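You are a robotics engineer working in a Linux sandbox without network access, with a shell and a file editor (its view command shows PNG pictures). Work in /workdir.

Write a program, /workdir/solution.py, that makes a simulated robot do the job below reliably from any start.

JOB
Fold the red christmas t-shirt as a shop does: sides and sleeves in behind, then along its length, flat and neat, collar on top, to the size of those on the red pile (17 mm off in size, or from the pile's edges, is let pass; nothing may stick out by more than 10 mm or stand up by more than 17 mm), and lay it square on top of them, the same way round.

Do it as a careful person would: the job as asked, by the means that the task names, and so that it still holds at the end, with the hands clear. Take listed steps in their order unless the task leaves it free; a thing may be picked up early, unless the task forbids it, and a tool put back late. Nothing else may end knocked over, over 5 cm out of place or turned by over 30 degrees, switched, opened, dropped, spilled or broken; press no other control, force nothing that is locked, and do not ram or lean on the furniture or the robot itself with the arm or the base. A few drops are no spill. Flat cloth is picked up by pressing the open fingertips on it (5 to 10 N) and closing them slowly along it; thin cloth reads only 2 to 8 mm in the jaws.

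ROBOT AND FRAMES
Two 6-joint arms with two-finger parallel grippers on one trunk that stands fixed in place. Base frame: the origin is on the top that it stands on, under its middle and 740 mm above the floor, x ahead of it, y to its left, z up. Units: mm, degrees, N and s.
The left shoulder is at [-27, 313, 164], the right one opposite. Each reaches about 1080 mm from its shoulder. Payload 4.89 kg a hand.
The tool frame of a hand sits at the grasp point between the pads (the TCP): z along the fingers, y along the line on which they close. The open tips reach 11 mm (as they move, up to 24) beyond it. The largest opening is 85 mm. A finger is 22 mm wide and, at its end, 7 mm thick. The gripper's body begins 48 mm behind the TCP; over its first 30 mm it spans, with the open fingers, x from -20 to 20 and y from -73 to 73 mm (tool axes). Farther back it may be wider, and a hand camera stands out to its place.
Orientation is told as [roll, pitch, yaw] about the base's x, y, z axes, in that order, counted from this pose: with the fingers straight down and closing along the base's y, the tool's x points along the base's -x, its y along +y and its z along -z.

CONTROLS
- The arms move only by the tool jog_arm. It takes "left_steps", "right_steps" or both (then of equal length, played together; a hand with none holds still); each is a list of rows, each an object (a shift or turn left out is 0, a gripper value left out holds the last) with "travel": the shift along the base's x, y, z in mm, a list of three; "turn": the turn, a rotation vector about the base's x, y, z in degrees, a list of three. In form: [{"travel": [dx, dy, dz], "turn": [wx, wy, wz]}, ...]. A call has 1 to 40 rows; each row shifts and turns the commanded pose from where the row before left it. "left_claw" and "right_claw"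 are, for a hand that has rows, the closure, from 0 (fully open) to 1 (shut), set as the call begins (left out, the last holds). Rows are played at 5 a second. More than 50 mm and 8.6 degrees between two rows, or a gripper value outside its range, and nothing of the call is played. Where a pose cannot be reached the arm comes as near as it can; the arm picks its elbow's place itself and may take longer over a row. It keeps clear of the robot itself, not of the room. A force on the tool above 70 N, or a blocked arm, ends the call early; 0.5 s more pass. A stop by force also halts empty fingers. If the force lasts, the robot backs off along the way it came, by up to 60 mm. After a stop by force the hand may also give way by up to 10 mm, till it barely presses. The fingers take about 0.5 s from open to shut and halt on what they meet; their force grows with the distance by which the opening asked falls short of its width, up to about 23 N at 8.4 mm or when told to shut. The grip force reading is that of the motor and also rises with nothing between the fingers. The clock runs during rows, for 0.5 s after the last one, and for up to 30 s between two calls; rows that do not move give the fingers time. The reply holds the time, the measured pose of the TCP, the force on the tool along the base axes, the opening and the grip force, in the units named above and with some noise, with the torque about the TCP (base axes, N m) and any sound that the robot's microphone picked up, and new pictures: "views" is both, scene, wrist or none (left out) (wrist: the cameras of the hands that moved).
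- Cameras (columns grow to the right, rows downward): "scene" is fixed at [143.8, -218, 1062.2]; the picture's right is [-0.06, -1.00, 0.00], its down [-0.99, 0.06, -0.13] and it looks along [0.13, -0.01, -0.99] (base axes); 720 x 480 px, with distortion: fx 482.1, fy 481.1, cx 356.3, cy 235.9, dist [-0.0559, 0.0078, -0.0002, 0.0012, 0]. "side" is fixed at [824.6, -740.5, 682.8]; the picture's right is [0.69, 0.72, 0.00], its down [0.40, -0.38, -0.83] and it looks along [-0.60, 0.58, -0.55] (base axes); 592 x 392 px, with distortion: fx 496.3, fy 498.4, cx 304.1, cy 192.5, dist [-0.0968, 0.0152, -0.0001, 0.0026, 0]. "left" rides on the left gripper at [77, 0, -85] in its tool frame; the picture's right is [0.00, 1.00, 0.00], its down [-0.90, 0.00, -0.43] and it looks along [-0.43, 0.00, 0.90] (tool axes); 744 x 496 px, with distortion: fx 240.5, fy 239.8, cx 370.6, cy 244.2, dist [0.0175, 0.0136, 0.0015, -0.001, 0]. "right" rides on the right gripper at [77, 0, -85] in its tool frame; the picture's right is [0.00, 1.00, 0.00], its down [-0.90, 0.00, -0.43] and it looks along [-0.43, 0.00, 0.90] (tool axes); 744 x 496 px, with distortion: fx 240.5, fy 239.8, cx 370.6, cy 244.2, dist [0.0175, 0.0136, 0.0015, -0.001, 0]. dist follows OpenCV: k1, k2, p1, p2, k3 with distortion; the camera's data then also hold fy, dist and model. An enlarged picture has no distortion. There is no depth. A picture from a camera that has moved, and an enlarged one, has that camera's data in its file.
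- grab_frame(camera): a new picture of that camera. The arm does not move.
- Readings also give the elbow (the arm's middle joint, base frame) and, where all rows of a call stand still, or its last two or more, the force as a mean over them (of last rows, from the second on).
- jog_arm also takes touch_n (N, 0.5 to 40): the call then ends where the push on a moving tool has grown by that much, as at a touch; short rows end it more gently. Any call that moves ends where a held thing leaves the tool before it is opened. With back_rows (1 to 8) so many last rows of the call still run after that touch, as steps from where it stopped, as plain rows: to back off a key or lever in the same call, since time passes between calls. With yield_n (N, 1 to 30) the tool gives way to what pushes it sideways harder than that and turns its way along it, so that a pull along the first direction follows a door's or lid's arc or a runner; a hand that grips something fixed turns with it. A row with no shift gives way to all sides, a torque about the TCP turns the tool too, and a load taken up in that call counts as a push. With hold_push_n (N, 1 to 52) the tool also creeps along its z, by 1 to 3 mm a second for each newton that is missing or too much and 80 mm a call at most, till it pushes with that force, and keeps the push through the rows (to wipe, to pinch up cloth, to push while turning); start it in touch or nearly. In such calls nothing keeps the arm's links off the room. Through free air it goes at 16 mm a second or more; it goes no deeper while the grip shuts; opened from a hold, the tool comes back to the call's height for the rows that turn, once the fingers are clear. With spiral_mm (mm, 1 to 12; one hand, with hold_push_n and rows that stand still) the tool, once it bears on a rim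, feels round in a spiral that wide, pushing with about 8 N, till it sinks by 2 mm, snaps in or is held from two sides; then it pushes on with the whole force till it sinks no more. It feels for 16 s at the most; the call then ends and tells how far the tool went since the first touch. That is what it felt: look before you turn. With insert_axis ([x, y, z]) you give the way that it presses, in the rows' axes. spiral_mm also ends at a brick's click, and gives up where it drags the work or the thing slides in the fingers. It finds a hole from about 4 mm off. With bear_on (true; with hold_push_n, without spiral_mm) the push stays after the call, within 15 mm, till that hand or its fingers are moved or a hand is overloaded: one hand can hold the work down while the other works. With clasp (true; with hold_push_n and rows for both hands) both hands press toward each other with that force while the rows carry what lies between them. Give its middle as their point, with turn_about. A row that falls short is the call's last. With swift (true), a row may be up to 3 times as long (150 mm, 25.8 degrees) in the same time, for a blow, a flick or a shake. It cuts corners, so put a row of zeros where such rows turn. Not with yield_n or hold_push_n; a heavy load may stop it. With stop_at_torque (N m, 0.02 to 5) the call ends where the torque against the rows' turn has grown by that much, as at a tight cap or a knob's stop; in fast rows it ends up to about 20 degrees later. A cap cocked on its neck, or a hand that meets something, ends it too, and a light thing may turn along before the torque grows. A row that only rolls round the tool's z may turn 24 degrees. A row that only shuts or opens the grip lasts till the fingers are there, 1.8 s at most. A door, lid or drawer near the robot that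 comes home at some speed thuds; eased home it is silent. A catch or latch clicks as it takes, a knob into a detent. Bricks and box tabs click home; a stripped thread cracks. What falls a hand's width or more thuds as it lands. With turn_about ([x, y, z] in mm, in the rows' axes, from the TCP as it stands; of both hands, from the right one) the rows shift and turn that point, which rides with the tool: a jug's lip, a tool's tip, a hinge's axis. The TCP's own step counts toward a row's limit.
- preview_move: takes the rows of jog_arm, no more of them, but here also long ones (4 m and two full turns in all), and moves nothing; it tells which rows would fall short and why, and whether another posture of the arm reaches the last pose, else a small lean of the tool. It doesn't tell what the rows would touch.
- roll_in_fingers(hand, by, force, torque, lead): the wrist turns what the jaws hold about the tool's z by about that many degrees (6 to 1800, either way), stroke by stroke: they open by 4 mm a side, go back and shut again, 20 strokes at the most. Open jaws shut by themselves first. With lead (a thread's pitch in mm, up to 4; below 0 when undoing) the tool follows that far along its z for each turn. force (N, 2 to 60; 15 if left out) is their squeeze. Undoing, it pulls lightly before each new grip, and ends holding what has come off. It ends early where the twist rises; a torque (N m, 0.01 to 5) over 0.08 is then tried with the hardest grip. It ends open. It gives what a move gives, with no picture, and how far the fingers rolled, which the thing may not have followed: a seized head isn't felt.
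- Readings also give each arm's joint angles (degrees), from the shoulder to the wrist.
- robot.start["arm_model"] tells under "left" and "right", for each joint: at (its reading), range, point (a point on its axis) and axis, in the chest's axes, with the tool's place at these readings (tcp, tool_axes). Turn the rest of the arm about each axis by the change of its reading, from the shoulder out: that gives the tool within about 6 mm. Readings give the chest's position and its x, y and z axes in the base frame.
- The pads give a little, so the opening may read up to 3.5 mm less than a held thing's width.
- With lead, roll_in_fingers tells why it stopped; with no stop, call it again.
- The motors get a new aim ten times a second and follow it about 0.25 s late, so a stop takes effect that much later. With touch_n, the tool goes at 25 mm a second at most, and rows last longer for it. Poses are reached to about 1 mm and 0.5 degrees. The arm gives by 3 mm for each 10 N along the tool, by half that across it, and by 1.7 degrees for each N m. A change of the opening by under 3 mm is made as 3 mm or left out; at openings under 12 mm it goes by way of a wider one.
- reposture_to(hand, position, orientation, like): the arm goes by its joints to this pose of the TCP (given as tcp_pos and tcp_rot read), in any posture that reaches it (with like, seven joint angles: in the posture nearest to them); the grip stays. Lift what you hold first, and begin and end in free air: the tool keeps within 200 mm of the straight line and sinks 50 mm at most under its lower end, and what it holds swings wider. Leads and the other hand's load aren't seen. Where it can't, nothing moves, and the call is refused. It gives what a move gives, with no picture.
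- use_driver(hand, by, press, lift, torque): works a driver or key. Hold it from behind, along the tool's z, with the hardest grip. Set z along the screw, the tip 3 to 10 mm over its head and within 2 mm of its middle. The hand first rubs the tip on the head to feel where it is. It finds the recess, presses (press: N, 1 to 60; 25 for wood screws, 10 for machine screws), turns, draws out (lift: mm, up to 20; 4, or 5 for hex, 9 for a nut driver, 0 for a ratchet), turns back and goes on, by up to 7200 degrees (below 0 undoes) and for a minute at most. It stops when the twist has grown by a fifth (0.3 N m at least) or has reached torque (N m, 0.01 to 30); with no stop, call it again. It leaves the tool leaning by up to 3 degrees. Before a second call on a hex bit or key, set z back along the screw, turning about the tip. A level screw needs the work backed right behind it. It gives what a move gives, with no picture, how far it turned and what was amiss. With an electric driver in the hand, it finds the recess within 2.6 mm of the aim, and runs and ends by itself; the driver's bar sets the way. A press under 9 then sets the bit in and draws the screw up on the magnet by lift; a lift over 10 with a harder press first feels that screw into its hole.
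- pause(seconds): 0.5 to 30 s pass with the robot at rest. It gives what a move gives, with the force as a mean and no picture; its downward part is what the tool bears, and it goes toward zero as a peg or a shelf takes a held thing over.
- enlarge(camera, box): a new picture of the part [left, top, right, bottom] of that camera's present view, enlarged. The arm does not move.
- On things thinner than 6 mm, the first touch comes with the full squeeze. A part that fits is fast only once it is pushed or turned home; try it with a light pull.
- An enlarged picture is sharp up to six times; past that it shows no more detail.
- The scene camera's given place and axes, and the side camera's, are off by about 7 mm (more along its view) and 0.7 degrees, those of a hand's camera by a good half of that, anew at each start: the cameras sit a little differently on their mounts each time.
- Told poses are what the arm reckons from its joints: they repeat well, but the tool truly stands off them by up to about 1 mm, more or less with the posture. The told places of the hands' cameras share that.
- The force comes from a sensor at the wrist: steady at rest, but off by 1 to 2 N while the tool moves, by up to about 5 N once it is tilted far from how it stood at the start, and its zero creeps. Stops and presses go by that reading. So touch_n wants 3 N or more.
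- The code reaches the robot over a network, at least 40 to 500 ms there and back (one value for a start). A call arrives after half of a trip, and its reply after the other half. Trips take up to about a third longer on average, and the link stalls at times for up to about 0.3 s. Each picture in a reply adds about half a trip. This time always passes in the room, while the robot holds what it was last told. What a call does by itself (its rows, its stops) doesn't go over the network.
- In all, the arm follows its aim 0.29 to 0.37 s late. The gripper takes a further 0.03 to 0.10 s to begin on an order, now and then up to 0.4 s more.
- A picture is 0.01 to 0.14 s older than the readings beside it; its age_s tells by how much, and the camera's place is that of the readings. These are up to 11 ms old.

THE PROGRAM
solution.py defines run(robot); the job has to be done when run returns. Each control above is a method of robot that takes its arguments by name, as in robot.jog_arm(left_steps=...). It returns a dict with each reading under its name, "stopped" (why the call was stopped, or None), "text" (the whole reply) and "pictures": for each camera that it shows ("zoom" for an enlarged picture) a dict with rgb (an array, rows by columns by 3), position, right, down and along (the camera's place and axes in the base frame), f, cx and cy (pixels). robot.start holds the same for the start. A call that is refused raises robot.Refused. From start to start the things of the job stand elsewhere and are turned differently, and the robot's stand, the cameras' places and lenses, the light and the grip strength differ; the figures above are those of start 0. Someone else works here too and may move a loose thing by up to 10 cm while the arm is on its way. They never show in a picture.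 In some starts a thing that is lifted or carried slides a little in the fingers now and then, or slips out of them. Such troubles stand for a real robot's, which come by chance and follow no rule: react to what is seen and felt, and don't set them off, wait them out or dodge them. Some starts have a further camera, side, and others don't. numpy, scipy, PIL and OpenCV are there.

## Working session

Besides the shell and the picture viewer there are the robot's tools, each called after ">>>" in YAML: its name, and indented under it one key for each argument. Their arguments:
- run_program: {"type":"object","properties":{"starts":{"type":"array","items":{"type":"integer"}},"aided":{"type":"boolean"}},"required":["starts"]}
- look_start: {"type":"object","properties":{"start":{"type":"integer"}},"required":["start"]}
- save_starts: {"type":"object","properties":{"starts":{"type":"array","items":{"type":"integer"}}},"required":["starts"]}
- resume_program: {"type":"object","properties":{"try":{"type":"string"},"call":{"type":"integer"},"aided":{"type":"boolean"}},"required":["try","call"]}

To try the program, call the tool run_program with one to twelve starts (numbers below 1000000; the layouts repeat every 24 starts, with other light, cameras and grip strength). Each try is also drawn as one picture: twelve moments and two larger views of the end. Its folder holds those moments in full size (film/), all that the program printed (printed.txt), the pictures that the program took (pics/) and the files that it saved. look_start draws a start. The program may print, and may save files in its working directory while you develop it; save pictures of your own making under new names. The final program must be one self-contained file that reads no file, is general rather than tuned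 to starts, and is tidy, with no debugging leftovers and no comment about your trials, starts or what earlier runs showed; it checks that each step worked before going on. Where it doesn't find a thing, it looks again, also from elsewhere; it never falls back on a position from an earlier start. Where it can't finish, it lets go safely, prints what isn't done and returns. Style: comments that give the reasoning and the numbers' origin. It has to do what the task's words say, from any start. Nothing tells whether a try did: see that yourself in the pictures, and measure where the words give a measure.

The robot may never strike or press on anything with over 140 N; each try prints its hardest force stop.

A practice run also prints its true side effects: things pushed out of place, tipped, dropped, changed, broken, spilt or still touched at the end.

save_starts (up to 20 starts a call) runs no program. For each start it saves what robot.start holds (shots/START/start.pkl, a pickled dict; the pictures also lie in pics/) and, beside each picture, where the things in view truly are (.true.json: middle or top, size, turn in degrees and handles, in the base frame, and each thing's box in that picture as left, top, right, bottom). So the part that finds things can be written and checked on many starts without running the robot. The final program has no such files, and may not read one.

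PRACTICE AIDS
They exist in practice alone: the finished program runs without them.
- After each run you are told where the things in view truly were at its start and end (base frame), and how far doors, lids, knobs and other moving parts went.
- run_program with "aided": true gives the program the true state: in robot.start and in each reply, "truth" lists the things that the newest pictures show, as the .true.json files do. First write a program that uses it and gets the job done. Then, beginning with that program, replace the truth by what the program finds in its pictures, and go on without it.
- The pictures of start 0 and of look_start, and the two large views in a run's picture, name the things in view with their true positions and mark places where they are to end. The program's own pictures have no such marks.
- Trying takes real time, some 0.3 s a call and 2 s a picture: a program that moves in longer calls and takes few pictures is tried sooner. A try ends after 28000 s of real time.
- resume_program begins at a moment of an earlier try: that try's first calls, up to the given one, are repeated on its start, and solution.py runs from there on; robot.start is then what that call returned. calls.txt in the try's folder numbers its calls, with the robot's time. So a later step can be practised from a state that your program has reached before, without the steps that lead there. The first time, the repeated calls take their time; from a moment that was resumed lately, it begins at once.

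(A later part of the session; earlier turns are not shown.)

```bash
cd /workdir && cat src/a_head.py src/b_arm.py src/c_move.py
```

```text
import contextlib
import itertools
from collections import namedtuple

import cv2
import numpy as np
from scipy import ndimage, optimize, spatial, stats
from scipy.spatial.transform import Rotation

HANDS = ("left", "right")
UP = np.array([0.0, 0.0, 1.0])


class Trouble(Exception):
    """A step did not work; the caller looks again and decides anew."""


class Missed(Trouble):
    """The fingers caught no cloth and have left it as it lay."""


def unit(v):
    v = np.asarray(v, float)
    return v / (np.linalg.norm(v, axis=-1, keepdims=True) + 1e-9)


def heading(degrees):
    return np.stack([np.cos(np.radians(degrees)), np.sin(np.radians(degrees))], -1)


def angle(v):
    return np.degrees(np.arctan2(v[..., 1], v[..., 0]))


def wrap(degrees):
    return (degrees + 180) % 360 - 180


def across(v):
    """v turned a quarter turn anticlockwise."""
    return np.stack([-v[..., 1], v[..., 0]], -1)


def length(v):
    return np.linalg.norm(v, axis=-1)


# ---------------------------------------------------------------------------
# The arms' shape. A hand's pose is six numbers: the place of the shut
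# fingertips, the yaw, and the lean (degrees towards x and y) of the wrist.
# ---------------------------------------------------------------------------

TIP = 24.0                      # shut fingertips beyond the TCP (data sheet)
BASES = np.array([[60.0, 420.0, 0.0], [60.0, -420.0, 0.0]])
# Link lengths as robot.start["arm_model"] gives them.
SHOULDER_Z, UPPER_ARM, FOREARM, WRIST_OFFSET, WRIST_LINK, TOOL_LINK = 164, 425, 392.2, 133.3, 100, 242


def tool_axes(pose):
    yaw, lean = np.radians(pose[..., 3]), np.radians(pose[..., 4:6])
    tilt = length(lean)[..., None] + 1e-9
    k = np.concatenate([across(lean), 0 * tilt], -1) / tilt

    def tilted(x, y):
        v = np.stack([x, y, 0 * x], -1)
        along = (k * v).sum(-1, keepdims=True)
        return v * np.cos(tilt) + np.cross(k, v) * np.sin(tilt) + k * along * (1 - np.cos(tilt))

    x, y = tilted(-np.cos(yaw), -np.sin(yaw)), tilted(-np.sin(yaw), np.cos(yaw))
    return x, y, np.cross(x, y)


def tcp_frame(pose):
    """The TCP's place, and its turn counted from the fingers-down pose."""
    x, y, z = tool_axes(pose)
    return pose[..., :3] - TIP * z, Rotation.from_matrix(np.stack([-x, y, -z], -1))


# Each link is a row of balls: (name, radius, count). The radii are those at
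# which preview_move begins to report that the arm would meet the robot.
LINKS = [("shoulder", 90, 2), ("upper", 70, 8), ("elbow", 55, 3), ("forearm", 48, 9),
         ("wrist1", 44, 4), ("wrist2", 44, 3), ("wrist3", 44, 3), ("body", 38, 2),
         ("knuckles", 15, 5), ("finger", 11, 3), ("finger", 11, 3), ("camera", 15, 2),
         ("load", 0, 3)]
BALL_LINK = np.array([name for name, _, n in LINKS for _ in range(n)])
BALL_RADIUS = np.array([float(r) for _, r, n in LINKS for _ in range(n)])
# The robot's fixed parts: both bases, and the foot, bracket and pole between them.
STAND = [((60, 420, 20), (60, 420, 175), 100, 3), ((60, -420, 20), (60, -420, 175), 100, 3),
         ((0, 0, 10), (0, 0, 50), 55, 2), ((-80, 0, 78), (25, 0, 78), 28, 4),
         ((-8, 0, 80), (-200, 0, 790), 38, 18)]
STAND_BALLS = np.concatenate([np.linspace(a, b, n) for a, b, _, n in STAND])
STAND_RADIUS = np.array([float(r) for _, _, r, n in STAND for _ in range(n)])


def arm_shape(hand, pose, gap):
    """The arm's balls, and how far (about mm) its joints are from their ends."""
    x, y, z = tool_axes(pose)
    side = (-1, 1)[hand]
    tcp = pose[..., :3] - TIP * z
    wrist3 = tcp - TOOL_LINK * z
    out = (wrist3 - BASES[hand])[..., :2]
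    swing = angle(out) - side * np.degrees(np.arcsin(np.minimum(WRIST_OFFSET / length(out), 1)))
    ahead = np.concatenate([heading(swing), 0 * swing[..., None]], -1)
    inward = side * np.cross(UP, ahead)
    link = unit(side * np.cross(z, inward))
    wrist2 = wrist3 - WRIST_LINK * link
    shoulder = BASES[hand] + SHOULDER_Z * UP + 0 * tcp
    far, high = ((wrist2 - shoulder) * ahead).sum(-1), (wrist2 - shoulder)[..., 2]
    reach = np.hypot(far, high)
    rise = np.arctan2(high, far) + np.arccos(np.clip(
        (UPPER_ARM ** 2 + reach ** 2 - FOREARM ** 2) / (2 * UPPER_ARM * reach), -1, 1))
    elbow = shoulder + UPPER_ARM * (np.cos(rise)[..., None] * ahead + np.sin(rise)[..., None] * UP)
    wrist1 = wrist2 - WRIST_OFFSET * inward
    roll = np.degrees(np.arctan2(-(y * link).sum(-1), -(x * link).sum(-1)))
    roll = pose[..., 3] - swing + wrap(roll - pose[..., 3] + swing)
    knuckle, finger, end = (42 + 18 * gap / 85) * y, (gap / 2 + 6) * y, (12 - 12 * gap / 85) * z
    ends = [(shoulder + 70 * inward, shoulder + 142 * inward),
            (shoulder + 138 * inward, elbow + 138 * inward),
            (elbow + 150 * inward, elbow + 7 * inward), (elbow + 7 * inward, wrist1 + 7 * inward),
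            (wrist1 - 10 * inward, wrist2), (wrist2 - 20 * link, wrist3 - 30 * link),
            (wrist3 - 15 * z, tcp - 165 * z), (tcp - 130 * z, tcp - 95 * z),
            (tcp - 63 * z - knuckle, tcp - 63 * z + knuckle),
            (tcp - 35 * z + finger, tcp + end + finger), (tcp - 35 * z - finger, tcp + end - finger),
            (tcp + 80 * x - 92 * z, tcp + 50 * x - 110 * z), (pose[..., :3] - 40 * UP, pose[..., :3] - 140 * UP)]
    balls = np.concatenate([np.linspace(a, b, n, axis=-2) for (a, b), (_, _, n) in zip(ends, LINKS)], -2)
    # A nearly straight elbow is slow, and the last joint ends at 175 degrees.
    slack = np.stack([810 - reach, reach - 130, 2 * (172 - np.abs(roll)), 2 * (165 - np.abs(swing))], -1)
    return balls, slack


def least_distances(loaded):
    """For each ball of the arms, how near each ball of the robot may come.
    The load is the folded shirt that hangs under a hand."""
    n = len(BALL_RADIUS)
    least = np.tile(BALL_RADIUS, 2)[:, None] + np.r_[BALL_RADIUS, BALL_RADIUS, STAND_RADIUS]
    root, load = np.isin(BALL_LINK, ("shoulder", "upper")), BALL_LINK == "load"
    arm = root | np.isin(BALL_LINK, ("elbow", "forearm"))
    hand = ~arm & ~load & (BALL_LINK != "wrist1")
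    tested = np.zeros(least.shape, bool)
    tested[:n, n:2 * n] = np.outer(~load, ~load) | loaded * (np.outer(load, root) | np.outer(root, load))
    for k in (0, n):
        tested[k:k + n, k:k + n] = np.outer(hand | loaded * load, root)
        tested[k:k + n, 2 * n:] = (~root & ~load)[:, None]
    # Two arms that move together lag unequally; the long links sweep widest.
    least[:n, n:2 * n] += 10 + 25 * np.logical_or.outer(*[arm & ~root] * 2)
    least[np.tile(load, 2)] -= 12   # cloth needs none of the margin that the robot keeps
    return np.where(tested, least, -1e3)


LEAST = least_distances(False), least_distances(True)
MAY_TOUCH = np.tile(np.isin(BALL_LINK, ("finger", "load")), 2)


def crowding(poses, gaps, walls, loaded, margin):
    """For pairs of poses [n, 2, 6]: a penalty for links that come nearer than
    the margin to anything, its slope by each pose, and each pair's least room."""
    nudged = poses[None] + 0.1 * np.r_[np.zeros((1, 6)), np.eye(6)][:, None, None]
    shapes = [arm_shape(h, nudged[:, :, h], gaps[h]) for h in (0, 1)]
    balls = np.concatenate([s[0][0] for s in shapes], 1)
    count, n = balls.shape[:2]
    others = np.concatenate([balls, np.broadcast_to(STAND_BALLS, (count,) + STAND_BALLS.shape)], 1)
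    square = ((balls ** 2).sum(-1)[:, :, None] + (others ** 2).sum(-1)[:, None]
              - 2 * balls @ others.transpose(0, 2, 1))
    s, i, j = np.nonzero(square < np.maximum(LEAST[loaded] + margin, 0) ** 2 - 1e-3)
    apart = balls[s, i] - others[s, j]
    depth = LEAST[loaded][i, j] + margin - length(apart)
    push = np.zeros(others.shape)
    np.add.at(push, (s, i), -2 * depth[:, None] * unit(apart))
    np.add.at(push, (s, j), 2 * depth[:, None] * unit(apart))
    push, penalty, worst = push[:, :n], (depth ** 2).sum(), np.zeros(count)
    np.maximum.at(worst, s, depth)
    radius = np.tile(BALL_RADIUS, 2)
    for normal, offset in walls + [(-UP, 0.0)]:
        depth = np.maximum(balls @ normal + radius + margin - offset, 0)
        if normal[2]:
            depth[:, MAY_TOUCH] = 0
        push += 2 * depth[..., None] * normal
        penalty, worst = penalty + (depth ** 2).sum(), np.maximum(worst, depth.max(1))
    slope = np.zeros(poses.shape)
    for h, (moved, slack) in enumerate(shapes):
        depth = np.maximum(margin - slack[0], 0)
        penalty, worst = penalty + (depth ** 2).sum(), np.maximum(worst, depth.max(1))
        slope[:, h] = 10 * (np.einsum("ksbx,sbx->sk", moved[1:] - moved[0], push[:, h * n // 2:(h + 1) * n // 2])
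                            - np.einsum("ksb,sb->sk", slack[1:] - slack[0], 2 * depth))
    return penalty, slope, margin - worst


# How far a waypoint may give to make room, at the same cost each: mm in x, y,
# z, then degrees of yaw, of lean across and of lean along the closing line.
PINCHING = (0, 0, 0, 5, 12, 3)
HOLDING = (0, 0, 0, 5, 15, 15)
ALOFT = (0, 0, 0, 12, 30, 30)
VIEWING = (25, 25, 15, 15, 5, 5)
PASSING = (100, 100, 30, 60, 30, 30)
IDLE = (150, 150, 80, 90, 30, 30)


def at(place, z, yaw, lean=(0, 0), give=HOLDING):
    """A waypoint: a pose, followed by how far it may give."""
    return np.r_[place[0], place[1], z, yaw, lean, give].astype(float)


def make_room(way, gaps, walls, loaded=False, margin=14.0, behind=False):
    """Bend waypoints [n, 2, 12] as little as needed for the whole way to be
    free. Gives the poses, the cost of the bending and the least room."""
    wish, count = way[..., :6], len(way)
    basis = np.einsum("nhk,kl->nhkl", way[..., 6:], np.eye(6))
    basis[..., 4, 4:] = way[..., 10:11] * heading(wish[..., 3])
    basis[..., 5, 4:] = way[..., 11:12] * heading(wish[..., 3] + 90)
    step = np.diff(wish, axis=0)
    travel = length(step[..., :3]) + 2 * length(step[..., 3:])
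    along = np.concatenate([[0]] + [k + np.arange(1, m + 1) / m for k, m in
                                    enumerate(np.ceil(travel.max(1) / 70 + 0.1))])
    blend = np.maximum(1 - np.abs(along[:, None] - np.arange(count)), 0)
    # A change of 10 degrees in 100 mm costs as much as one unit of give.
    stiff = np.r_[0, 0, 0, 0.3, 1, 1] / (travel[..., None] + 10)

    def bent(x):
        return np.einsum("nhk,nhkl->nhl", x.reshape(count, 2, 6), basis)

    def cost(x):
        bend = bent(x)
        penalty, slope, _ = crowding(np.einsum("sn,nhk->shk", blend, wish + bend), gaps, walls, loaded, margin)
        slope = np.einsum("sn,shk->nhk", blend, slope) / 4
        change = np.diff(bend, axis=0)
        slope[1:] += 2 * stiff * change
        slope[:-1] -= 2 * stiff * change
        return (x @ x + penalty / 4 + (stiff * change ** 2).sum(),
                2 * x + np.einsum("nhl,nhkl->nhk", slope, basis).ravel())

    # Close to its own base an arm has to lean outwards, so the search starts there;
    # with a load, also towards the other arm, which swings the shoulder out of its way.
    # Or the arm reaches round behind its base, and leaves the front to the other.
    out = wish[..., :2] - BASES[:, :2]
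    lean = unit(out + (100, 0) - loaded * BASES[:, :2]) * np.maximum(300 + 50 * loaded - length(out), 0)[..., None] / 5
    if behind:
        close = np.clip((230 - length(out)) / 100, 0, 1)[..., None]
        lean += close * (np.sign(BASES[:, :2]) * (-22, -12) - lean) + close[:, ::-1] * (45, 0)
    first = np.zeros(wish.shape)
    first[..., 4:] = np.einsum("nhkl,nhl->nhk", basis[..., 4:, 4:], lean) / np.maximum(way[..., 10:], 15) ** 2
    first = first.ravel() if loaded else min(first.ravel(), 0 * first.ravel(), key=lambda x: cost(x)[0])
    best = optimize.minimize(cost, first, jac=True, method="L-BFGS-B",
                             options={"maxiter": 90, "ftol": 1e-4})
    poses = wish + bent(best.x)
    room = crowding(np.einsum("sn,nhk->shk", blend, poses), gaps, walls, loaded, margin)[2]
    if not way[0, :, 6:].any():     # from a tight place, any way that is no tighter will do
        room = room - min(room[0] - 1, 0)
    return poses, best.fun, room.min()

# ---------------------------------------------------------------------------
# Moving the arms
# ---------------------------------------------------------------------------

OPEN = 85.0                     # the largest opening
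CLEAR = 90.0                    # fingertips this high pass over any heap of one shirt
Choice = namedtuple("Choice", "cost way hands gap")


def parked(hand, yaw=0.0):
    """Out of the way: ahead of the arm's own base and above all cloth, and so
    far out that its shoulder is swung away from the table's middle."""
    return at((340, 1.35 * BASES[hand, 1]), 260, yaw, give=IDLE)


def lowest(pose, gap):
    """The z of a pose at which its fingers touch the table. A leaning fingertip
    (22 mm wide) touches with its corner, and open fingers are shorter than
    shut ones by about gap^2 / 900."""
    sideways, lengthways = np.abs(heading(pose[3] + np.array([0, 90])) @ np.radians(pose[4:6]))
    return 11 * sideways + (gap / 2 + 5) * lengthways - gap ** 2 / 900


class Arms:
    """Both arms, with the poses and openings that were last asked of them."""

    def __init__(self, robot):
        self.robot, self.reply = robot, robot.start
        self.poses, self.gaps, self.holding, self.walls = np.zeros((2, 6)), [OPEN, OPEN], [], []
        self.read_back()

    def reading(self, hand, name):
        return np.asarray(self.reply[HANDS[hand] + "_" + name], float)

    def read_back(self):
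        """Take the measured poses for the commanded ones."""
        for hand in (0, 1):
            turn = Rotation.from_euler("xyz", self.reading(hand, "tcp_rot"), degrees=True)
            back = turn.apply(UP)
            lean = unit(back[:2]) * np.degrees(np.arccos(min(back[2], 1)))
            yaw = (Rotation.from_rotvec([*across(lean), 0], degrees=True).inv() * turn).as_rotvec(degrees=True)[2]
            yaw = self.poses[hand, 3] + wrap(yaw - self.poses[hand, 3])
            self.poses[hand] = np.r_[self.reading(hand, "tcp_pos") - TIP * back, yaw, lean]

    def here(self, hand, shift=(0, 0, 0), give=HOLDING):
        return np.r_[self.poses[hand] + np.r_[shift, 0, 0, 0], give]

    @staticmethod
    def rows(poses, step, turn_step):
        """Both hands' rows from the first pair of poses through the others."""
        rows, frames = [[], []], [tcp_frame(p) for p in poses[0]]
        for start, end in zip(poses, poses[1:]):
            change = end - start
            turn = np.abs(change[:, 3]) + length(change[:, 4:])
            count = int(np.ceil(max((length(change[:, :3]) + 0.45 * turn).max() / step, turn.max() / turn_step) - 0.01))
            for k in range(1, count + 1):
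                for hand in (0, 1):
                    place, rot = tcp_frame(start[hand] + change[hand] * k / count)
                    rows[hand].append({"travel": (place - frames[hand][0]).tolist(),
                                       "turn": (rot * frames[hand][1].inv()).as_rotvec(degrees=True).tolist()})
                    frames[hand] = place, rot
        return rows

    def in_reach(self, poses):
        """Whether the robot's own check passes the way from here too."""
        for coarse in (1, 1.5, 2, 3, 5):
            left, right = self.rows([self.poses, *poses], 45 * coarse, 10 * coarse)
            if len(left) <= 40:
                break
        text = self.robot.preview_move(left_steps=left, right_steps=right)["text"] if left else ""
        if "fall short" in text: log("    preview", len(left), text[:350])  # DEV
        return "fall short" not in text

    def plan(self, tracks):
        """A free way from here through {hand: waypoints}, and its cost. A hand
        without a track steps aside if it is empty and in the way."""
        count = len(next(iter(tracks.values())))
        way = []
        for hand in (0, 1):
            aside = HOLDING if hand in self.holding or self.poses[hand, 2] < CLEAR - 5 else (150, 150, 0, 90, 30, 30)
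            way.append([self.here(hand, give=np.zeros(6))]
                       + list(tracks.get(hand, [self.here(hand, give=aside)] * count)))
        # The balls are only a likeness: where the robot objects, more room is left.
        for margin in (14, 26, 40):
            poses, cost, room = make_room(np.stack(way, 1), self.gaps, self.walls, False, margin)
            if room < 0:
                break
            if self.in_reach(poses[1:]):
                return poses[1:], cost
        raise Trouble("there is no free way")

    def play(self, poses, step=45, gaps=(), rest=0, mend=True, **options):
        """Go through pairs of poses, by at most `step` mm a row, with new
        openings {hand: gap}; then stand still for `rest` rows."""
        for hand in gaps:
            self.gaps[hand] = gaps[hand]
        rows = [some + [{}] * max(rest, not some) for some in self.rows([self.poses, *poses], step, 8)]
        self.poses, short = poses[-1].copy(), False
        for k in range(0, len(rows[0]), 40):
            for hand, name in enumerate(HANDS):
                options.update({name + "_steps": rows[hand][k:k + 40], name + "_claw": 1 - self.gaps[hand] / OPEN})
            self.reply = self.robot.jog_arm(**options)
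            trace_reply(self)  # DEV
            short |= "out of reach" in self.reply["text"]
            if self.reply["stopped"]:
                self.read_back()
                if "touch_n" in options:
                    return
                raise Trouble("a move ended early: %s" % self.reply["stopped"])
        if short:
            # Falling short on the way does no harm if the hands get there in the end.
            self.read_back()
            off = np.abs(self.poses - poses[-1]).max()
            log("short", self.poses - poses[-1])  # DEV
            if off > (25 if mend else 5):
                raise Trouble("a place is out of reach")
            if off > 2 and mend:
                self.play(poses[-1:], mend=False)

    def move(self, tracks, **options):
        self.play(self.plan(tracks)[0], **options)

    def shift(self, shifts, **options):
        """Short straight moves: {hand: [dx, dy, dz]}."""
        self.move({hand: [self.here(hand, shift)] for hand, shift in shifts.items()}, **options)

    def way_to(self, goals):
        """Poses by which empty hands go up, over and through {hand: waypoints};
        where that way is barred, they go higher or by their parking places."""
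        rise = {h: self.here(h, (0, 0, max(0, CLEAR - self.poses[h, 2])), ALOFT) for h in goals}
        tries = []
        for detour in (0, 1, 2):
            tracks = {}
            for h, goal in goals.items():
                via = [np.r_[rise[h][:6] + (goal[0] - rise[h])[:6] * t, PASSING] for t in (1 / 3, 2 / 3)]
                for point in via:
                    point[2], point[8] = max(point[2], CLEAR + 20) + 120 * (detour == 1), 0
                    if detour == 2:
                        point[:3] = parked(h)[:3]
                tracks[h] = [rise[h], *via, *goal]
            try:
                tries.append(self.plan(tracks))
            except Trouble:
                continue
            if tries[-1][1] < 20:
                break
        if not tries:
            raise Trouble("there is no free way")
        return min(tries, key=lambda found: found[1])[0]

    def choices(self, way, gap, orders=None, loaded=False, margin=14.0, behind=False):
        """Share out the tracks of a way [n, 1 or 2, 12] among the hands. The
        jaws close alike at yaws half a turn apart, so those are tried too.
        Gives each Choice that can be bent to be free, the least strained first."""
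        way, choices = np.array(way), []
        for order in orders or ([(0, 1), (1, 0)] if way.shape[1] == 2 else [(0,), (1,)]):
            if len(order) == 2 and (way[:, order[1], 1] - way[:, order[0], 1]).max() > 150:
                continue            # the arms would cross
            turned = []
            for k, hand in enumerate(order):
                options = [way[:, k] + np.eye(12)[3] * 180 * n for n in range(-3, 4)]
                turned.append([t for t in options if arm_shape(hand, t[:, :6], gap)[1][:, 2].min() > -70])
            for tracks in itertools.product(*turned):
                pairs = np.array([[self.here(h) if h in self.holding else parked(h) for h in (0, 1)]] * len(way))
                pairs[:, order] = np.stack(tracks, 1)
                pairs[..., :6], cost, room = make_room(pairs, [gap, gap], self.walls, loaded, margin, behind)
                if room >= 5:
                    cost += sum(abs(pairs[0, h, 3] - self.poses[h, 3]) for h in order) / 200
                    choices.append(Choice(cost, pairs, list(order), gap))
        return sorted(choices, key=lambda choice: choice.cost)

    def choose(self, way, gap, orders=None):
        for choice in self.choices(way, gap, orders):
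            log("choice", choice.cost, choice.hands)  # DEV
            return choice
        raise Trouble("the hands can't reach there")

    def approach(self, choice):
        """Poses by which the hands come to the choice's first waypoints."""
        first, hands = choice.way[0], choice.hands
        goals = {h: [np.r_[first[h, :2], max(CLEAR, first[h, 2] + 60), first[h, 3:6], ALOFT], first[h]] for h in hands}
        for other in {0, 1} - set(hands) - set(self.holding):
            goals[other] = [first[other]] * 2
        for hand in hands:
            self.gaps[hand] = choice.gap
        return self.way_to(goals)

    def press(self, choice, thickness=0.0):
        """Press the fingertips on the cloth at the choice's first waypoints."""
        hands, gap = choice.hands, choice.gap
        *over, last = self.approach(choice)

        def down_to(z):
            target = last.copy()
            for h in hands:
                target[h, 2] += z + thickness + lowest(last[h], gap)
            return target

        self.play([*over, down_to(30), down_to(8), down_to(0)])
        for _ in range(4):
            # The arm gives 0.3 mm a newton; 5 to 10 N are wanted.
            missing = np.array([7.5 - self.reading(h, "wrist_force")[2] for h in hands])
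            if np.abs(missing).max() < 2.5:
                return
            target = self.poses.copy()
            target[hands, 2] -= 0.3 * missing
            self.play([target])

    def pinch(self, choice, outward, thickness=0.0, least=0.8):
        """Press and close; `outward` points from each hold to the cloth's edge.
        The jaws then have to read more than `least`."""
        hands, gap = choice.hands, choice.gap
        self.press(choice, thickness)
        target = self.poses.copy()
        target[hands, 2] += [lowest(target[h], 0) - lowest(target[h], gap) for h in hands]
        self.play([target], gaps={h: 0 for h in hands}, rest=3)
        self.holding += hands
        if not self.holds(least):
            self.release(30 * outward, gap, hands, 20)
            raise Missed("the fingers did not catch the cloth")

    def holds(self, least=0.8):
        # Empty jaws read 0; this cloth reads 1.5 mm or more.
        return all(self.reading(h, "finger_gap") > least for h in self.holding)

    def check_hold(self, least=0.8):
        if not self.holds(least):
            raise Trouble("the cloth has slipped from a hand")

    def follow(self, way, **options):
        """Carry the cloth through pairs of waypoints."""
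        self.move(dict(enumerate(zip(*way))), **options)
        self.check_hold()

    def stretch(self, most):
        """Draw the hands apart till the cloth is taut. Gives their distance."""
        apart = self.poses[0, :2] - self.poses[1, :2]
        shift = np.r_[unit(apart) * (most - length(apart)) / 2, 0]
        self.shift({0: shift, 1: -shift}, step=8, touch_n=3)
        self.read_back()
        self.check_hold()
        log("span", length(self.poses[0, :2] - self.poses[1, :2]))  # DEV
        return length(self.poses[0, :2] - self.poses[1, :2])

    def release(self, wipe=(0, 0), gap=30.0, hands=None, rise=0.0):
        """Open a little, and rise clear. The edge that was held stands between
        the jaws; a low stroke of each hand by `wipe` lays it down first."""
        hands = list(self.holding if hands is None else hands)
        self.holding = [h for h in self.holding if h not in hands]
        if hands:
            self.play([self.poses], gaps={h: gap for h in hands})
            self.move({h: [self.here(h, (*stroke, rise)), self.here(h, (*stroke, 50), ALOFT)]
                       for h, stroke in zip(hands, np.broadcast_to(wipe, (len(hands), 2)))}, step=14)

    def set_down(self, place):
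        """After trouble: lower whatever is still held at a place, let go and rise."""
        self.read_back()
        holding = [h for h in self.holding if self.reading(h, "finger_gap") > 0.5]
        if holding and self.poses[holding, 2].max() > CLEAR:
            shift = place - self.poses[holding, :2].mean(0)
            for tracks in ({h: [self.here(h, (0, 0, max(0, 450 - self.poses[h, 2])), ALOFT),
                                self.here(h, (*shift, max(0, 450 - self.poses[h, 2])), ALOFT),
                                self.here(h, (*shift, CLEAR - self.poses[h, 2]), ALOFT)] for h in holding},
                           {h: [self.here(h, (0, 0, CLEAR - self.poses[h, 2]), PASSING)] for h in holding}):
                with contextlib.suppress(Trouble):
                    self.move(tracks)
                    break
        with contextlib.suppress(Trouble):
            self.release(hands=[h for h in (0, 1) if h in self.holding or self.poses[h, 2] < CLEAR - 5])
```

```bash
cd /workdir && cat src/d_see.py src/dev.py src/e_table.py
```

```text
# ---------------------------------------------------------------------------
# Seeing. Pictures are redrawn as maps of a level plane, in base coordinates.
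# ---------------------------------------------------------------------------

CELL = 1.5                      # mm; about a hand camera's pixel from 360 mm
MAP = np.stack(np.meshgrid(np.arange(-150, 720, CELL), np.arange(-680, 680, CELL), indexing="ij"), -1)
SPACING = 4.0                   # mm between the points of an outline


class Frame:
    """A place and a direction on the table: w counts along it, u to its right."""

    def __init__(self, origin, axis):
        self.origin, self.axis = np.array(origin, float), unit(axis)
        self.right = -across(self.axis)

    def __call__(self, u, w):
        return self.origin + np.multiply.outer(u, self.right) + np.multiply.outer(w, self.axis)

    def local(self, points):
        return (points - self.origin) @ np.stack([self.right, self.axis], -1)


class Box(Frame):
    """The smallest rectangle round some points, its axis nearest to `hint`."""

    def __init__(self, points, hint):
        turn = cv2.minAreaRect(points.astype(np.float32))[2]
        axes = heading(turn + 90.0 * np.arange(4))
        super().__init__((0, 0), axes[np.argmax(axes @ hint)])
        inside = self.local(points)
        self.origin = self(*(inside.min(0) + inside.max(0)) / 2)
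        self.size = np.ptp(inside, axis=0)

    def corners(self, margin=0.0):
        return self(*(np.array([[-1, -1], [1, -1], [1, 1], [-1, 1]]) * (self.size / 2 + margin)).T)

    def distance(self, points):
        """How far points lie outside the rectangle (below 0 inside)."""
        out = np.abs(self.local(points)) - self.size / 2
        return length(np.maximum(out, 0)) + np.minimum(out.max(-1), 0)


def cells(points):
    """Points as OpenCV wants them on a map."""
    return np.round((points - MAP[0, 0]) / CELL)[..., ::-1].astype(np.int32)


def filled(polygon):
    return cv2.fillPoly(np.zeros(MAP.shape[:2], np.uint8), [cells(polygon)], 1) > 0


def resampled(loop):
    """A closed line as evenly spaced points, anticlockwise."""
    if (across(loop) * np.roll(loop, -1, 0)).sum() < 0:
        loop = loop[::-1]
    loop = np.r_[loop, loop[:1]]
    arc = np.r_[0, np.cumsum(length(np.diff(loop, axis=0)))]
    steps = np.arange(0, arc[-1] - SPACING / 2, SPACING)
    return np.stack([np.interp(steps, arc, loop[:, k]) for k in (0, 1)], -1)


def outward(loop, reach=2):
    return -across(unit(np.roll(loop, -reach, 0) - np.roll(loop, reach, 0)))


def outlines(mask, least_area):
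    """The outlines of a mask's patches, largest first."""
    found = cv2.findContours(mask.astype(np.uint8), cv2.RETR_EXTERNAL, cv2.CHAIN_APPROX_NONE)[0]
    loops = []
    for contour in sorted(found, key=cv2.contourArea, reverse=True):
        if cv2.contourArea(contour) * CELL ** 2 >= least_area:
            loop = MAP[contour[:, 0, 1], contour[:, 0, 0]]
            loop = resampled(ndimage.gaussian_filter1d(loop, 1.0, axis=0, mode="wrap"))
            loops.append(loop + outward(loop) * CELL / 2)   # the contour runs through the last cells inside
    return loops


def redness(rgb):
    """About 0.7 on the cloth and near 0 on the table, in light and shade alike."""
    return (rgb[..., 0] - rgb[..., 1:].max(-1)) / (rgb[..., 0] + 8)


RED = 0.3                       # the redness of an even mix of cloth and table


class View:
    """A picture with its camera; `mount` corrects the camera's told place
    (mm) and axes (degrees), and `balls` are the robot's links at the time."""

    def __init__(self, picture, mount=np.zeros(6), balls=STAND_BALLS, radii=STAND_RADIUS):
        self.picture, self.balls, self.radii = picture, balls, radii
        axes = np.stack([picture[k] for k in ("right", "down", "along")], -1)
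        self.place = picture["position"] + axes @ mount[:3]
        self.axes = axes @ Rotation.from_rotvec(mount[3:], degrees=True).as_matrix()
        self.maps = {}

    def pixels(self, points, z):
        p = self.picture
        ray = (points - self.place[:2]) @ self.axes[:2] + (z - self.place[2]) * self.axes[2]
        x, y = (ray[..., k] / np.maximum(ray[..., 2], 1) for k in (0, 1))
        k1, k2, p1, p2, k3 = p.get("dist", np.zeros(5))
        r2 = np.minimum(x * x + y * y, 5)
        scale = 1 + r2 * (k1 + r2 * (k2 + r2 * k3))
        return (p["f"] * (x * scale + 2 * p1 * x * y + p2 * (r2 + 2 * x * x)) + p["cx"],
                p.get("fy", p["f"]) * (y * scale + p1 * (r2 + 2 * y * y) + 2 * p2 * x * y) + p["cy"])

    def map(self, z):
        """The colours of the plane at height z; black outside the picture."""
        if z not in self.maps:
            columns, rows = (np.float32(v) for v in self.pixels(MAP, z))
            rgb = cv2.remap(np.float32(self.picture["rgb"]), columns, rows, cv2.INTER_LINEAR)
            self.maps[z] = cv2.GaussianBlur(rgb, (0, 0), 0.8)
        return self.maps[z]

    def red(self, z):
        return ndimage.binary_opening(redness(self.map(z)) > RED)

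    def shows(self, points, z):
        """Whether points are in the picture and not behind the robot."""
        columns, rows = self.pixels(points, z)
        height, width = self.picture["rgb"].shape[:2]
        rays = np.c_[points, np.full(len(points), z)] - self.place
        balls = self.balls - self.place
        depth = unit(rays) @ balls.T
        hidden = ((depth > self.radii + 40) & (depth < length(rays)[:, None])
                  & (length(balls) ** 2 - depth ** 2 < self.radii ** 2)).any(1)
        return ~hidden & (columns > 5) & (columns < width - 5) & (rows > 5) & (rows < height - 5)

    def onto(self, points, z, new_z):
        """Where points of the map at height z lie if they truly are at new_z."""
        return self.place[:2] + (points - self.place[:2]) * (new_z - self.place[2]) / (z - self.place[2])

    def trees(self, z):
        """The middles of the printed trees: green patches on a white disc."""
        rgb = self.map(z)
        green = (rgb[..., 1] - rgb[..., 0]) / (rgb[..., 1] + 8) > 0.13
        green &= rgb[..., 1] > rgb[..., 2]
        labels, count = ndimage.label(ndimage.binary_closing(ndimage.binary_opening(green), iterations=5))
        areas = np.bincount(labels.ravel()) * CELL ** 2
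        return [MAP[labels == k].mean(0) for k in range(1, count + 1) if 500 < areas[k] < 5000]


# ---------------------------------------------------------------------------
# The shirt and the pile
# ---------------------------------------------------------------------------

# Half of the shirt as it lies flat, measured in pictures: u from its middle
# line, w from its hem.
HEM_CORNER, ARMPIT, CUFF_CORNER = np.array([160.0, 0]), np.array([162.0, 257]), np.array([200.0, 250])
SLEEVE_TIP, SHOULDER, NECK = np.array([243.0, 338]), np.array([130.0, 400]), np.array([47.0, 437])
HALF = np.array([HEM_CORNER, ARMPIT, CUFF_CORNER, SLEEVE_TIP, SHOULDER, NECK, (25, 429), (0, 427)])
PATTERN = resampled(np.r_[HALF, HALF[-2::-1] * (-1, 1)])
PRINT_RADIUS, PRINT_W = 67.0, 280.0
FOLDED = np.array([182.0, 222.0])   # only to know the pile by; its size is then measured


def find_pile(view, z):
    """Among the printed trees, the one that a red rectangle surrounds best:
    (score from 0 to 1, the tree's place, the rectangle), or None."""
    u, w = (g.ravel() for g in np.meshgrid(np.arange(-125, 126, 6.0), np.arange(-145, 146, 6.0)))
    tree_w = -55.0                  # the tree lies this far from the pile's middle, away from the collar
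    out = np.maximum(np.abs(u) - FOLDED[0] / 2, np.abs(w) - FOLDED[1] / 2)
    disc = np.hypot(u, w - tree_w) - PRINT_RADIUS
    inside, outside = (out < -6) & (disc > 6) & (w < 90), (out > 8) | (disc < -8)
    red, best = view.red(z), None
    for tree in view.trees(z):
        for turn in range(0, 360, 4):
            frame = Frame(tree - tree_w * heading(turn), heading(turn))
            column, row = np.clip(cells(frame(u, w)), 0, np.array(red.shape[::-1]) - 1).T
            score = red[row, column][inside].mean() - red[row, column][outside].mean()
            if best is None or score > best[0]:
                best = score, tree, frame
    if best is None:
        return None
    return best[0], best[1], Box(best[2](*(FOLDED / 2 * [[-1, -1], [1, -1], [1, 1], [-1, 1]]).T), best[2].axis)


def depth_in(loop, points):
    """How far points lie inside an outline (below 0 outside)."""
    distance, nearest = spatial.cKDTree(loop).query(points)
    return distance * np.sign(((loop[nearest] - points) * outward(loop)[nearest]).sum(-1))


CLOTH_Z = 3.0                   # the height of a flat shirt's outline


class Sight:
    """The shirt in one picture: its outline, and which points of it are true
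    edges rather than the end of what shows."""

    def __init__(self, view, red, outline, seen):
        self.view, self.red, self.outline, self.seen = view, red, outline, seen
        self.middle = MAP[filled(outline)].mean(0)
        self.search, self.normals = spatial.cKDTree(outline), outward(outline)
        self.frame = self.off = None

    def compare(self, model, frame):
        """For each point of a model outline: its place, the nearest point of
        this outline, and how far off that is (99 if it is no such edge)."""
        points = frame(*model.T)
        off, nearest = self.search.query(points)
        facing = ((frame(*outward(model).T) - frame.origin) * self.normals[nearest]).sum(1)
        return points, nearest, np.where(self.seen[nearest] & (facing > 0.7), off, 99)

    def settle(self, model, frame, part=1.0):
        """Shift and turn a frame till that part of the model lies on the outline."""
        for tolerance in (20, 14, 10, 7, 7):
            points, nearest, off = self.compare(model, frame)
            weight, normal = part * np.exp(-(off / tolerance) ** 2 / 2), self.normals[nearest]
            middle = np.average(points, 0, part + np.zeros(len(points)))
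            rows = np.c_[normal, (across(points - middle) * normal).sum(1) / 200]
            error = ((self.outline[nearest] - points) * normal).sum(1)
            step = np.linalg.solve((rows.T * weight) @ rows + 0.5 * np.eye(3), (rows.T * weight) @ error)
            frame = Frame(frame.origin + step[:2] + across(frame.origin - middle) * step[2] / 200,
                          frame.axis + across(frame.axis) * step[2] / 200)
        return frame

    def guesses(self):
        """Frames in which 160 mm of the outline look like the pattern round a corner."""
        window, count = np.arange(-20, 21), len(self.outline)
        pieces = (self.outline @ (1, 1j))[(np.arange(count)[:, None] + window) % count]
        middles = pieces.mean(1)
        pieces = pieces - middles[:, None]
        for corner in [c * (side, 1) for c in (HEM_CORNER, SLEEVE_TIP, NECK) for side in (-1, 1)]:
            piece = (PATTERN @ (1, 1j))[(np.argmin(length(PATTERN - corner)) + window) % len(PATTERN)]
            match = pieces @ np.conj(piece - piece.mean())
            misfit = (np.abs(pieces) ** 2).sum(1) - 2 * np.abs(match)
            dips = np.flatnonzero(misfit == ndimage.minimum_filter1d(misfit, 15, mode="wrap"))
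            for k in dips[np.argsort(misfit[dips])][:4]:
                turn = match[k] / abs(match[k])
                origin = middles[k] - turn * piece.mean()
                yield Frame((origin.real, origin.imag), (-turn.imag, turn.real))

    def fit(self, flat_x, guesses):
        """Lay the flat pattern on the outline so that as much of it as possible
        agrees. Only between the two flat_x need the cloth lie flat."""
        self.seen = self.seen & (self.outline[:, 0] > flat_x[0])

        def score(frame):
            points, _, off = self.compare(PATTERN, frame)
            stray = depth_in(PATTERN, frame.local(self.outline)) < -25
            missing = (depth_in(self.outline, points) < -20) & (points[:, 0] > flat_x[0] + 30) & (points[:, 0] < flat_x[1])
            return np.exp(-(off / 8) ** 2 / 2).sum() - 0.3 * stray.sum() - 0.4 * missing.sum()

        self.frame = max((self.settle(PATTERN, guess) for guess in guesses), key=score)
        self.off = self.compare(PATTERN, self.frame)[2]
        snap_sight(self)  # DEV

    def agreement(self, part):
        """The share of a part of the pattern that the outline follows."""
        return (self.off[part] < 9).sum() / max(len(self.off[part]), 1)

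    def print_shows(self, frame):
        """Whether the cloth is not all red where the print would be."""
        inside = ndimage.binary_erosion(filled(self.outline), iterations=5)
        inside &= length(MAP - frame(0, PRINT_W)) < PRINT_RADIUS + 10
        return (inside & ~self.red).sum() * CELL ** 2 > 120

    def hem(self):
        """A straight edge from whose ends two sides run off squarely, the
        trunk's width apart, can only be the hem. Gives those ends, or None."""
        line, count = self.outline, len(self.outline)
        sharp = self.sharpness(8)
        corners = np.flatnonzero((sharp == ndimage.maximum_filter1d(sharp, 13, mode="wrap")) & (sharp > 7))
        found = []
        for i, j in itertools.permutations(corners, 2):
            frame = Frame(line[i], across(line[j] - line[i]))
            bow = np.abs(frame.local(line[np.arange(i, i + (j - i) % count) % count])[:, 1]).max()
            sides = np.array([frame.local(line[k % count]) for k in (i - np.arange(8, 26), j + np.arange(8, 26))])
            slant = np.abs(angle(sides[:, -1] - sides[:, 0]) - 90).max()
            width = np.diff(sides[..., 0].mean(1))[0]
            # Room is left for a turned corner, and for pleats along the trunk.
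            if bow < 32 and slant < 25 and -30 < width - 2 * HEM_CORNER[0] < 12:
                found.append((bow + slant, i, j))
        return line[list(min(found)[1:])] if found else None

    def sharpness(self, reach):
        """How far each point stands out from the chord between its neighbours."""
        chord = (np.roll(self.outline, reach, 0) + np.roll(self.outline, -reach, 0)) / 2
        return ((self.outline - chord) * self.normals).sum(1)

    def tip(self, k):
        """Outline point k as a tip: its place and the way into the cloth."""
        near = self.outline[(k + np.arange(-12, 13)) % len(self.outline)]
        return self.outline[k], unit(near.mean(0) - self.outline[k])

    def farthest(self, direction, near, reach):
        """The outline's tip in a direction, within reach of a place; or None."""
        close = length(self.outline - near) < reach
        if close.any():
            return self.tip(np.argmax(np.where(close, self.outline @ direction, -np.inf)))
        return None

    def corner(self, local):
        """The outline's tip at a corner of the pattern, if that corner lies flat."""
        place, near = self.frame(*local), length(PATTERN - local) < 50
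        tip = self.farthest(self.frame(*unit(local - (0, 200))) - self.frame.origin, place, 50)
        if tip is None or not self.seen.any():
            return None
        # A pleat may have shifted the corner; it then still has the pattern's shape.
        off = spatial.cKDTree(self.outline[self.seen]).query(self.frame(*PATTERN[near].T) + tip[0] - place)[0]
        return tip if self.agreement(near) > 0.6 or (off < 8).mean() > 0.85 else None

    def tips(self):
        """The outline's tips, those that stand out most first."""
        score = length(self.outline - self.middle) + 2 * self.sharpness(10)
        score = np.where(ndimage.minimum_filter1d(self.seen, 5, mode="wrap"), score, 0)
        peaks = np.flatnonzero((score == ndimage.maximum_filter1d(score, 21, mode="wrap")) & (score > 0))
        return [self.tip(k) for k in peaks[np.argsort(-score[peaks])]]


import os, time, traceback, pickle
START=int(os.getcwd().split('start')[-1]) if 'start' in os.getcwd() else 0
LAY=START%24; VAR=START//24
def log(*a):
    f1=lambda x:np.round(np.asarray(x,float),2 if np.abs(x).max()<2 else 0 if np.size(x)>3 and np.abs(x).max()>50 else 1).tolist() if isinstance(x,(np.ndarray,float,np.floating)) and np.size(x) else [f'{q.name}:{q.lineno}' for q in x] if isinstance(x,list) and x and hasattr(x[0],'lineno') else tuple(f1(y) for y in x) if isinstance(x,tuple) else x
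    with open('log.txt','a') as f: print(*[str(f1(x)).replace('.0,',',').replace('.0]',']') for x in a],file=f)
def trace_reply(s):
    l=s.reply; I=lambda v:str([int(round(x)) for x in v]).replace(' ','')
    names=[f.name for f in traceback.extract_stack()[-7:-1] if f.name not in ('play','move','jog','run','job','shift')]
    log('  ','/'.join(names[-2:]),l['time_s'],*[f"| {I(s.poses[k])} F{I(l[h+'_wrist_force'])} {l[h+'_finger_gap']}/{l[h+'_grip_force']:.0f}" for k,h in enumerate(HANDS)])
    ex=[x for x in l['text'].split('\n') if not x.startswith(('left_','right_','chest','time_s','left joints','right joints','stops so','picture')) and 'as much as was asked' not in x]
    if ex and ex!=['']: log('    !',str(ex)[:260])
    global TRUTH
    for t in l.get('truth') or []:
        if 'own_corners' in t and 'christmas' in t['name']: TRUTH=t; log('    T',t.get('own_corners'),t.get('neck'),t.get('lies_open'),t.get('top_z'))
TRUTH={}; COUNT=[0]
def snap(name,view,z,c,half,lines=(),dots=()):
    s=half/200; g=np.stack(np.meshgrid(c[0]+half-s*np.arange(400),c[1]+half-s*np.arange(400),indexing='ij'),-1)
    im=cv2.remap(view.picture['rgb'],*(np.float32(v) for v in view.pixels(g,z)),cv2.INTER_CUBIC)[:,:,::-1].copy()
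    px=lambda p:np.round((np.array(c)+half-p)/s)[...,::-1].astype(np.int32)
    for l in lines: cv2.polylines(im,[px(l)],True,(255,255,0))
    for p,col in dots: cv2.circle(im,tuple(map(int,px(p))),0,col,-1)
    for k,p in enumerate(TRUTH.get('own_corners',[]) if name=='shirt' else []): cv2.circle(im,tuple(map(int,px(np.array(p[:2])))),4,(0,255,255) if k<2 else (255,255,0),-1)
    cv2.putText(im,f"top {TRUTH.get('top_z')}",(300,392),0,.5,(0,255,255),1)
    COUNT[0]+=1; cv2.imwrite(f's{COUNT[0]:02d}_{name}.png',im); log('snap',COUNT[0],name,'top',TRUTH.get('top_z'))
def snap_sight(s):
    o=s.outline; half=max(170,np.ptp(o,axis=0).max()/2+45)
    dots=[(p,(0,255,0) if e<9 else (255,0,0)) for p,e in zip(s.frame(*PATTERN.T),s.off)] if s.frame else []
    snap(s.name,s.view,s.z,(o.min(0)+o.max(0))/2,half,dots=dots+[(p,(0,255,255)) for p in o[~s.seen]])
def side_zoom(A,name,c,half):
    p=SIDE or A.robot.start['pictures'].get('side')
    if p is None: return
    X=np.array([*c,20])[:3]-p['position']; z=X@p['along']
    u=p['cx']+p['f']*(X@p['right'])/z; v=p['cy']+p['f']*(X@p['down'])/z; d=half*p['f']/z; H,W=392,592
    try:
        q=A.robot.enlarge(camera='side',box=[int(max(0,u-d)),int(max(0,v-d*.8)),int(min(W,u+d)),int(min(H,v+d*.8))])
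        COUNT[0]+=1; cv2.imwrite(f's{COUNT[0]:02d}_z{name}.png',q['pictures']['zoom']['rgb'][:,:,::-1])
    except Exception as e: log('zoom',str(e)[:100])
SIDE=None
class Done(Exception): pass
def save_table(t):
    d={k:v for k,v in t.__dict__.items() if k!='arms'}; d['pile']=(t.pile.corners(),t.pile.axis)
    p=t.arms.robot.start['pictures'].get('side'); d['sidecam']=d.get('sidecam') or (p and {k:v for k,v in p.items() if k!='rgb'})
    pickle.dump(d,open('table.pkl','wb'))
def hand_zoom(A,name):
    side_zoom(A,name,(*A.poses[np.argmax(np.abs(A.poses[:,1])),:2],20),90)
def wrists(A,name):
    for h in HANDS:
        p=A.robot.grab_frame(camera=h)['pictures'][h]; COUNT[0]+=1; cv2.imwrite(f's{COUNT[0]:02d}_w{name}{h[0]}.png',p['rgb'][:,:,::-1])
        pickle.dump((p,A.poses.copy()),open(f'w{COUNT[0]:02d}_{name}{h[0]}.pkl','wb'))
def log_truth(table):
    T=table.arms.robot.grab_frame(camera="scene").get("truth") or []
    s=[t for t in T if 'christmas' in t['name']]; p=sorted([t for t in T if 'folded' in t['name']],key=lambda t:-t['centre'][2])
    if s and p:
        f=Frame(p[0]['centre'][:2],heading(p[0]['yaw']+90.)); c=f.local(np.array(s[0]['corners'],float)[:,:2])
        log("TRUTH corners",c,"thick",s[0]['top_z']-42,"neck",f.local(np.array(s[0]['neck'][:2],float)),"pile err",f.local(table.pile.origin),float(wrap(angle(table.pile.axis)-angle(f.axis))))
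class Table:
    """The table's far end, the pile and the shirt, as the hand cameras show them."""

    def __init__(self, arms):
        self.arms, self.mounts = arms, np.zeros((2, 6))
        self.fence(520.0)           # room for a first look; the far side may be a wall
        views = [self.look(np.array([260.0, 110 * s]), 380, hand, 90 * s) for hand, s in ((0, 1), (1, -1))]
        self.find_end(views)
        self.top = 40.0             # a first guess at the pile's height
        self.search_pile(views)
        self.calibrate()
        self.measure_pile()

    def fence(self, wall):
        # A wall behind the robot is out of the cameras' sight; it can be no
        # nearer than the pole of the scene camera, which leans back to x = -205.
        self.wall = wall
        self.arms.walls = [(np.array([1.0, 0, 0]), wall - 8), (np.array([-1.0, 0, 0]), 205.0)]

    def look(self, place, z, hand=None, yaw=0.0):
        """A picture of a place, with the fingertips at height z. A lean of 15
        degrees and this lead put the place in the middle of what the fingers
        leave free."""
        arms = self.arms
        hand = int(place[1] < 0) if hand is None else hand
        tips = np.minimum(place + heading(yaw) * (63 + 0.14 * z), (self.wall - 130, np.inf))
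        goals = {hand: at(tips, z, yaw, 15 * heading(yaw), VIEWING)}
        if 1 - hand not in arms.holding:
            goals[1 - hand] = parked(1 - hand, np.clip(arms.poses[1 - hand, 3], -100, 100))
        arms.gaps[hand] = OPEN
        arms.play(arms.way_to({h: [goal] for h, goal in goals.items()}), rest=1)
        arms.read_back()
        return self.view(hand)

    def view(self, hand):
        """A picture from where that hand is now."""
        arms = self.arms
        picture = arms.robot.grab_frame(camera=HANDS[hand])["pictures"][HANDS[hand]]
        balls = np.concatenate([arm_shape(h, arms.poses[h], arms.gaps[h])[0] for h in (0, 1)] + [STAND_BALLS])
        # The radii hold a safety margin of about a fifth that hides nothing.
        return View(picture, self.mounts[hand], balls, 0.8 * np.r_[BALL_RADIUS, BALL_RADIUS, STAND_RADIUS])

    def find_end(self, views):
        """The table ends where the colour steps most along x: at the dark foot
        of a wall, or at an edge beyond which the bluish floor shows."""
        part = (MAP[:, 0, 0] > 330)[:, None], np.abs(MAP[0, :, 1]) < 330
        part = np.ix_(np.flatnonzero(part[0]), np.flatnonzero(part[1])[::6])
        places, steps = MAP[part], []
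        for view in views:
            rgb = view.map(0)[part]
            bare = view.shows(places.reshape(-1, 2), 0).reshape(places.shape[:2])
            bare = ndimage.binary_erosion(bare & (redness(rgb) < RED) & (rgb.min(-1) > 40), np.ones((9, 1)))
            step = ndimage.gaussian_filter1d(np.log(rgb + 5), 2, axis=0, order=1)
            steps.append(np.ma.masked_array(step, np.dstack([~bare] * 3)))
        steps = np.ma.concatenate(steps, 1)
        profile = np.ma.median(steps, axis=1).filled(0) * (steps.count(1) > 10)
        k = np.argmax(length(profile))
        red, _, blue = profile[max(k - 10, 0):k + 10].sum(0)
        self.end = places[k, 0, 0]
        # Blue gains about 18 % on red over an edge, and nothing on a wall.
        self.fence(2000.0 if blue - red > 0.08 else self.end - 8)
        # Up to here a hand can pinch: on the table, and with room for its knuckles.
        self.reach = min(self.end - 20, self.wall - 70)
        log("end", self.end, float(blue - red))  # DEV

    def search_pile(self, views):
        """Find the pile in these pictures, or else in pictures from elsewhere."""
        places = [np.array([x, y]) for x in (180.0, 380.0) for y in (250.0, -250.0)]
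        while True:
            found = [f for f in (find_pile(view, self.top) for view in views) if f and f[0] > 0.55]
            if found:
                _, self.tree, self.pile = max(found, key=lambda f: f[0])
                return
            if not places:
                raise Trouble("the pile is not to be seen")
            views = [self.look(places.pop(0), 380)]

    def calibrate(self):
        """Both cameras look at the pile's tree from several sides. That gives
        the errors of their mounts, and the pile's height."""
        # Near the robot, the tree is hidden from some sides by an arm's shoulder.
        sights, inwards = [], -np.sign(self.tree[1])
        stations = ((90, 320, 0, 80), (0, 220, -60, 180), (0, 220, -60, -20), (-90, 320, 0, 80),
                    (0, 300, -120, 80), (45, 260, -40, 120), (-45, 260, -40, 120), (0, 380, -100, 0))
        for hand in (0, 1):
            count = len(sights)
            for yaw, z, ahead, aside in stations:
                place = np.array([max(self.tree[0], 220) + ahead, self.tree[1] + inwards * aside])
                with contextlib.suppress(Trouble):
                    view = self.look(place, z, hand, yaw * (1, -1)[hand])
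                    sights += [(hand, view.picture, np.array(view.pixels(tree, self.top)))
                               for tree in view.trees(self.top) if length(tree - self.tree) < 30
                               and view.shows(tree + 32 * heading(np.arange(0.0, 360, 45)), self.top).all()]
                if len(sights) >= count + 4:
                    break

        def misfit(x):
            # The mounts err by about 4 mm and 0.4 degrees; a tree is found to 0.5 px.
            mounts = x[3:].reshape(2, 6)
            errors = [(View(picture, mounts[hand]).pixels(x[:2], x[2]) - pixel) / 0.5 for hand, picture, pixel in sights]
            return np.concatenate(errors + [(x[:3] - start[:3]) / (30, 30, 10), (mounts / [3, 3, 3, 0.3, 0.3, 0.3]).ravel()])

        start = np.r_[self.tree, self.top, np.zeros(12)]
        best = optimize.least_squares(misfit, start, loss="soft_l1", f_scale=2).x
        self.tree, self.top, self.mounts = best[:2], best[2], best[3:].reshape(2, 6)
        log("calib", len(sights), best, misfit(best)[:2 * len(sights)] / 2)  # DEV

    def measure_pile(self):
        """The pile's top, from straight above, where its sides don't show."""
        for _ in range(3):
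            view = self.look(self.pile.origin + (10, 0), 300)
            found = find_pile(view, self.top)
            if not found or found[0] < 0.55:
                self.search_pile([])
                continue
            moved = length(found[2].origin - self.pile.origin)
            _, self.tree, self.pile = found
            patch = outlines(view.red(self.top) & filled(self.pile.corners(14)), 0)[0]
            if moved < 40 and view.shows(patch, self.top).mean() > 0.9:
                self.pile = Box(patch, self.pile.axis)
                break
        # The shirt is folded on the other side of the table, beyond `border`.
        self.side = -np.sign(self.pile.origin[1])
        self.border = (self.side * self.pile.corners()[:, 1]).max()
        log("pile", self.pile.origin, float(angle(self.pile.axis)) - 90, self.pile.size, self.top, self.tree, self.pile.local(self.tree))  # DEV
        snap("pile", view, self.top, self.pile.origin, 160, [self.pile.corners()])  # DEV

    def place(self, x, out):
        """The place at x, `out` mm to the working side."""
        return np.array([x, self.side * out], float)

    def can_pinch(self, places):
        """Whether open fingers (22 mm either way) stay on the table and off the pile."""
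        return np.all((self.pile.distance(places) > 32) & (places[..., 0] < self.end - 14))

    def resting_place(self):
        """Where the shirt is put down after trouble."""
        return self.place(min(320, self.end - 130), self.border + 230)

    def sight(self, view, z=CLOTH_Z, near=None):
        """The largest red patch beside the pile, or the one at a place; or None."""
        corners = self.pile.corners(8)
        corners = np.r_[view.onto(corners, self.top, z), view.onto(self.pile.corners(14), 0, z)]
        pile = filled(cv2.convexHull(np.float32(corners))[:, 0])
        red = view.red(z)
        loops = outlines(red & ~pile, 3000)
        if not loops:
            return None
        outline = loops[0] if near is None else max(loops, key=lambda loop: depth_in(loop, near))
        beside = outline + 7 * outward(outline)
        column, row = np.clip(cells(beside), 0, np.array(red.shape[::-1]) - 1).T
        seen = view.shows(beside, z) & ~pile[row, column] & (outline[:, 0] < self.end - 3)
        return Sight(view, red, outline, seen)

    def shirt(self, place, z=380, edge_z=CLOTH_Z, name="shirt"):
        """Look at the shirt; again if it is elsewhere or partly out of sight."""
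        elsewhere = [self.place(x, out) for x, out in ((280, 250), (280, -50), (280, -330), (80, 200))]
        for _ in range(6):
            sight = self.sight(self.look(place, z), edge_z)
            if sight is None:
                if not elsewhere:
                    break
                place, z = elsewhere.pop(0), 380
            elif sight.seen.all() or length(sight.middle - place) < 70:
                sight.name, sight.z = name, edge_z  # DEV
                return sight
            else:
                place = sight.middle
        raise Trouble("the shirt is not to be seen")
```

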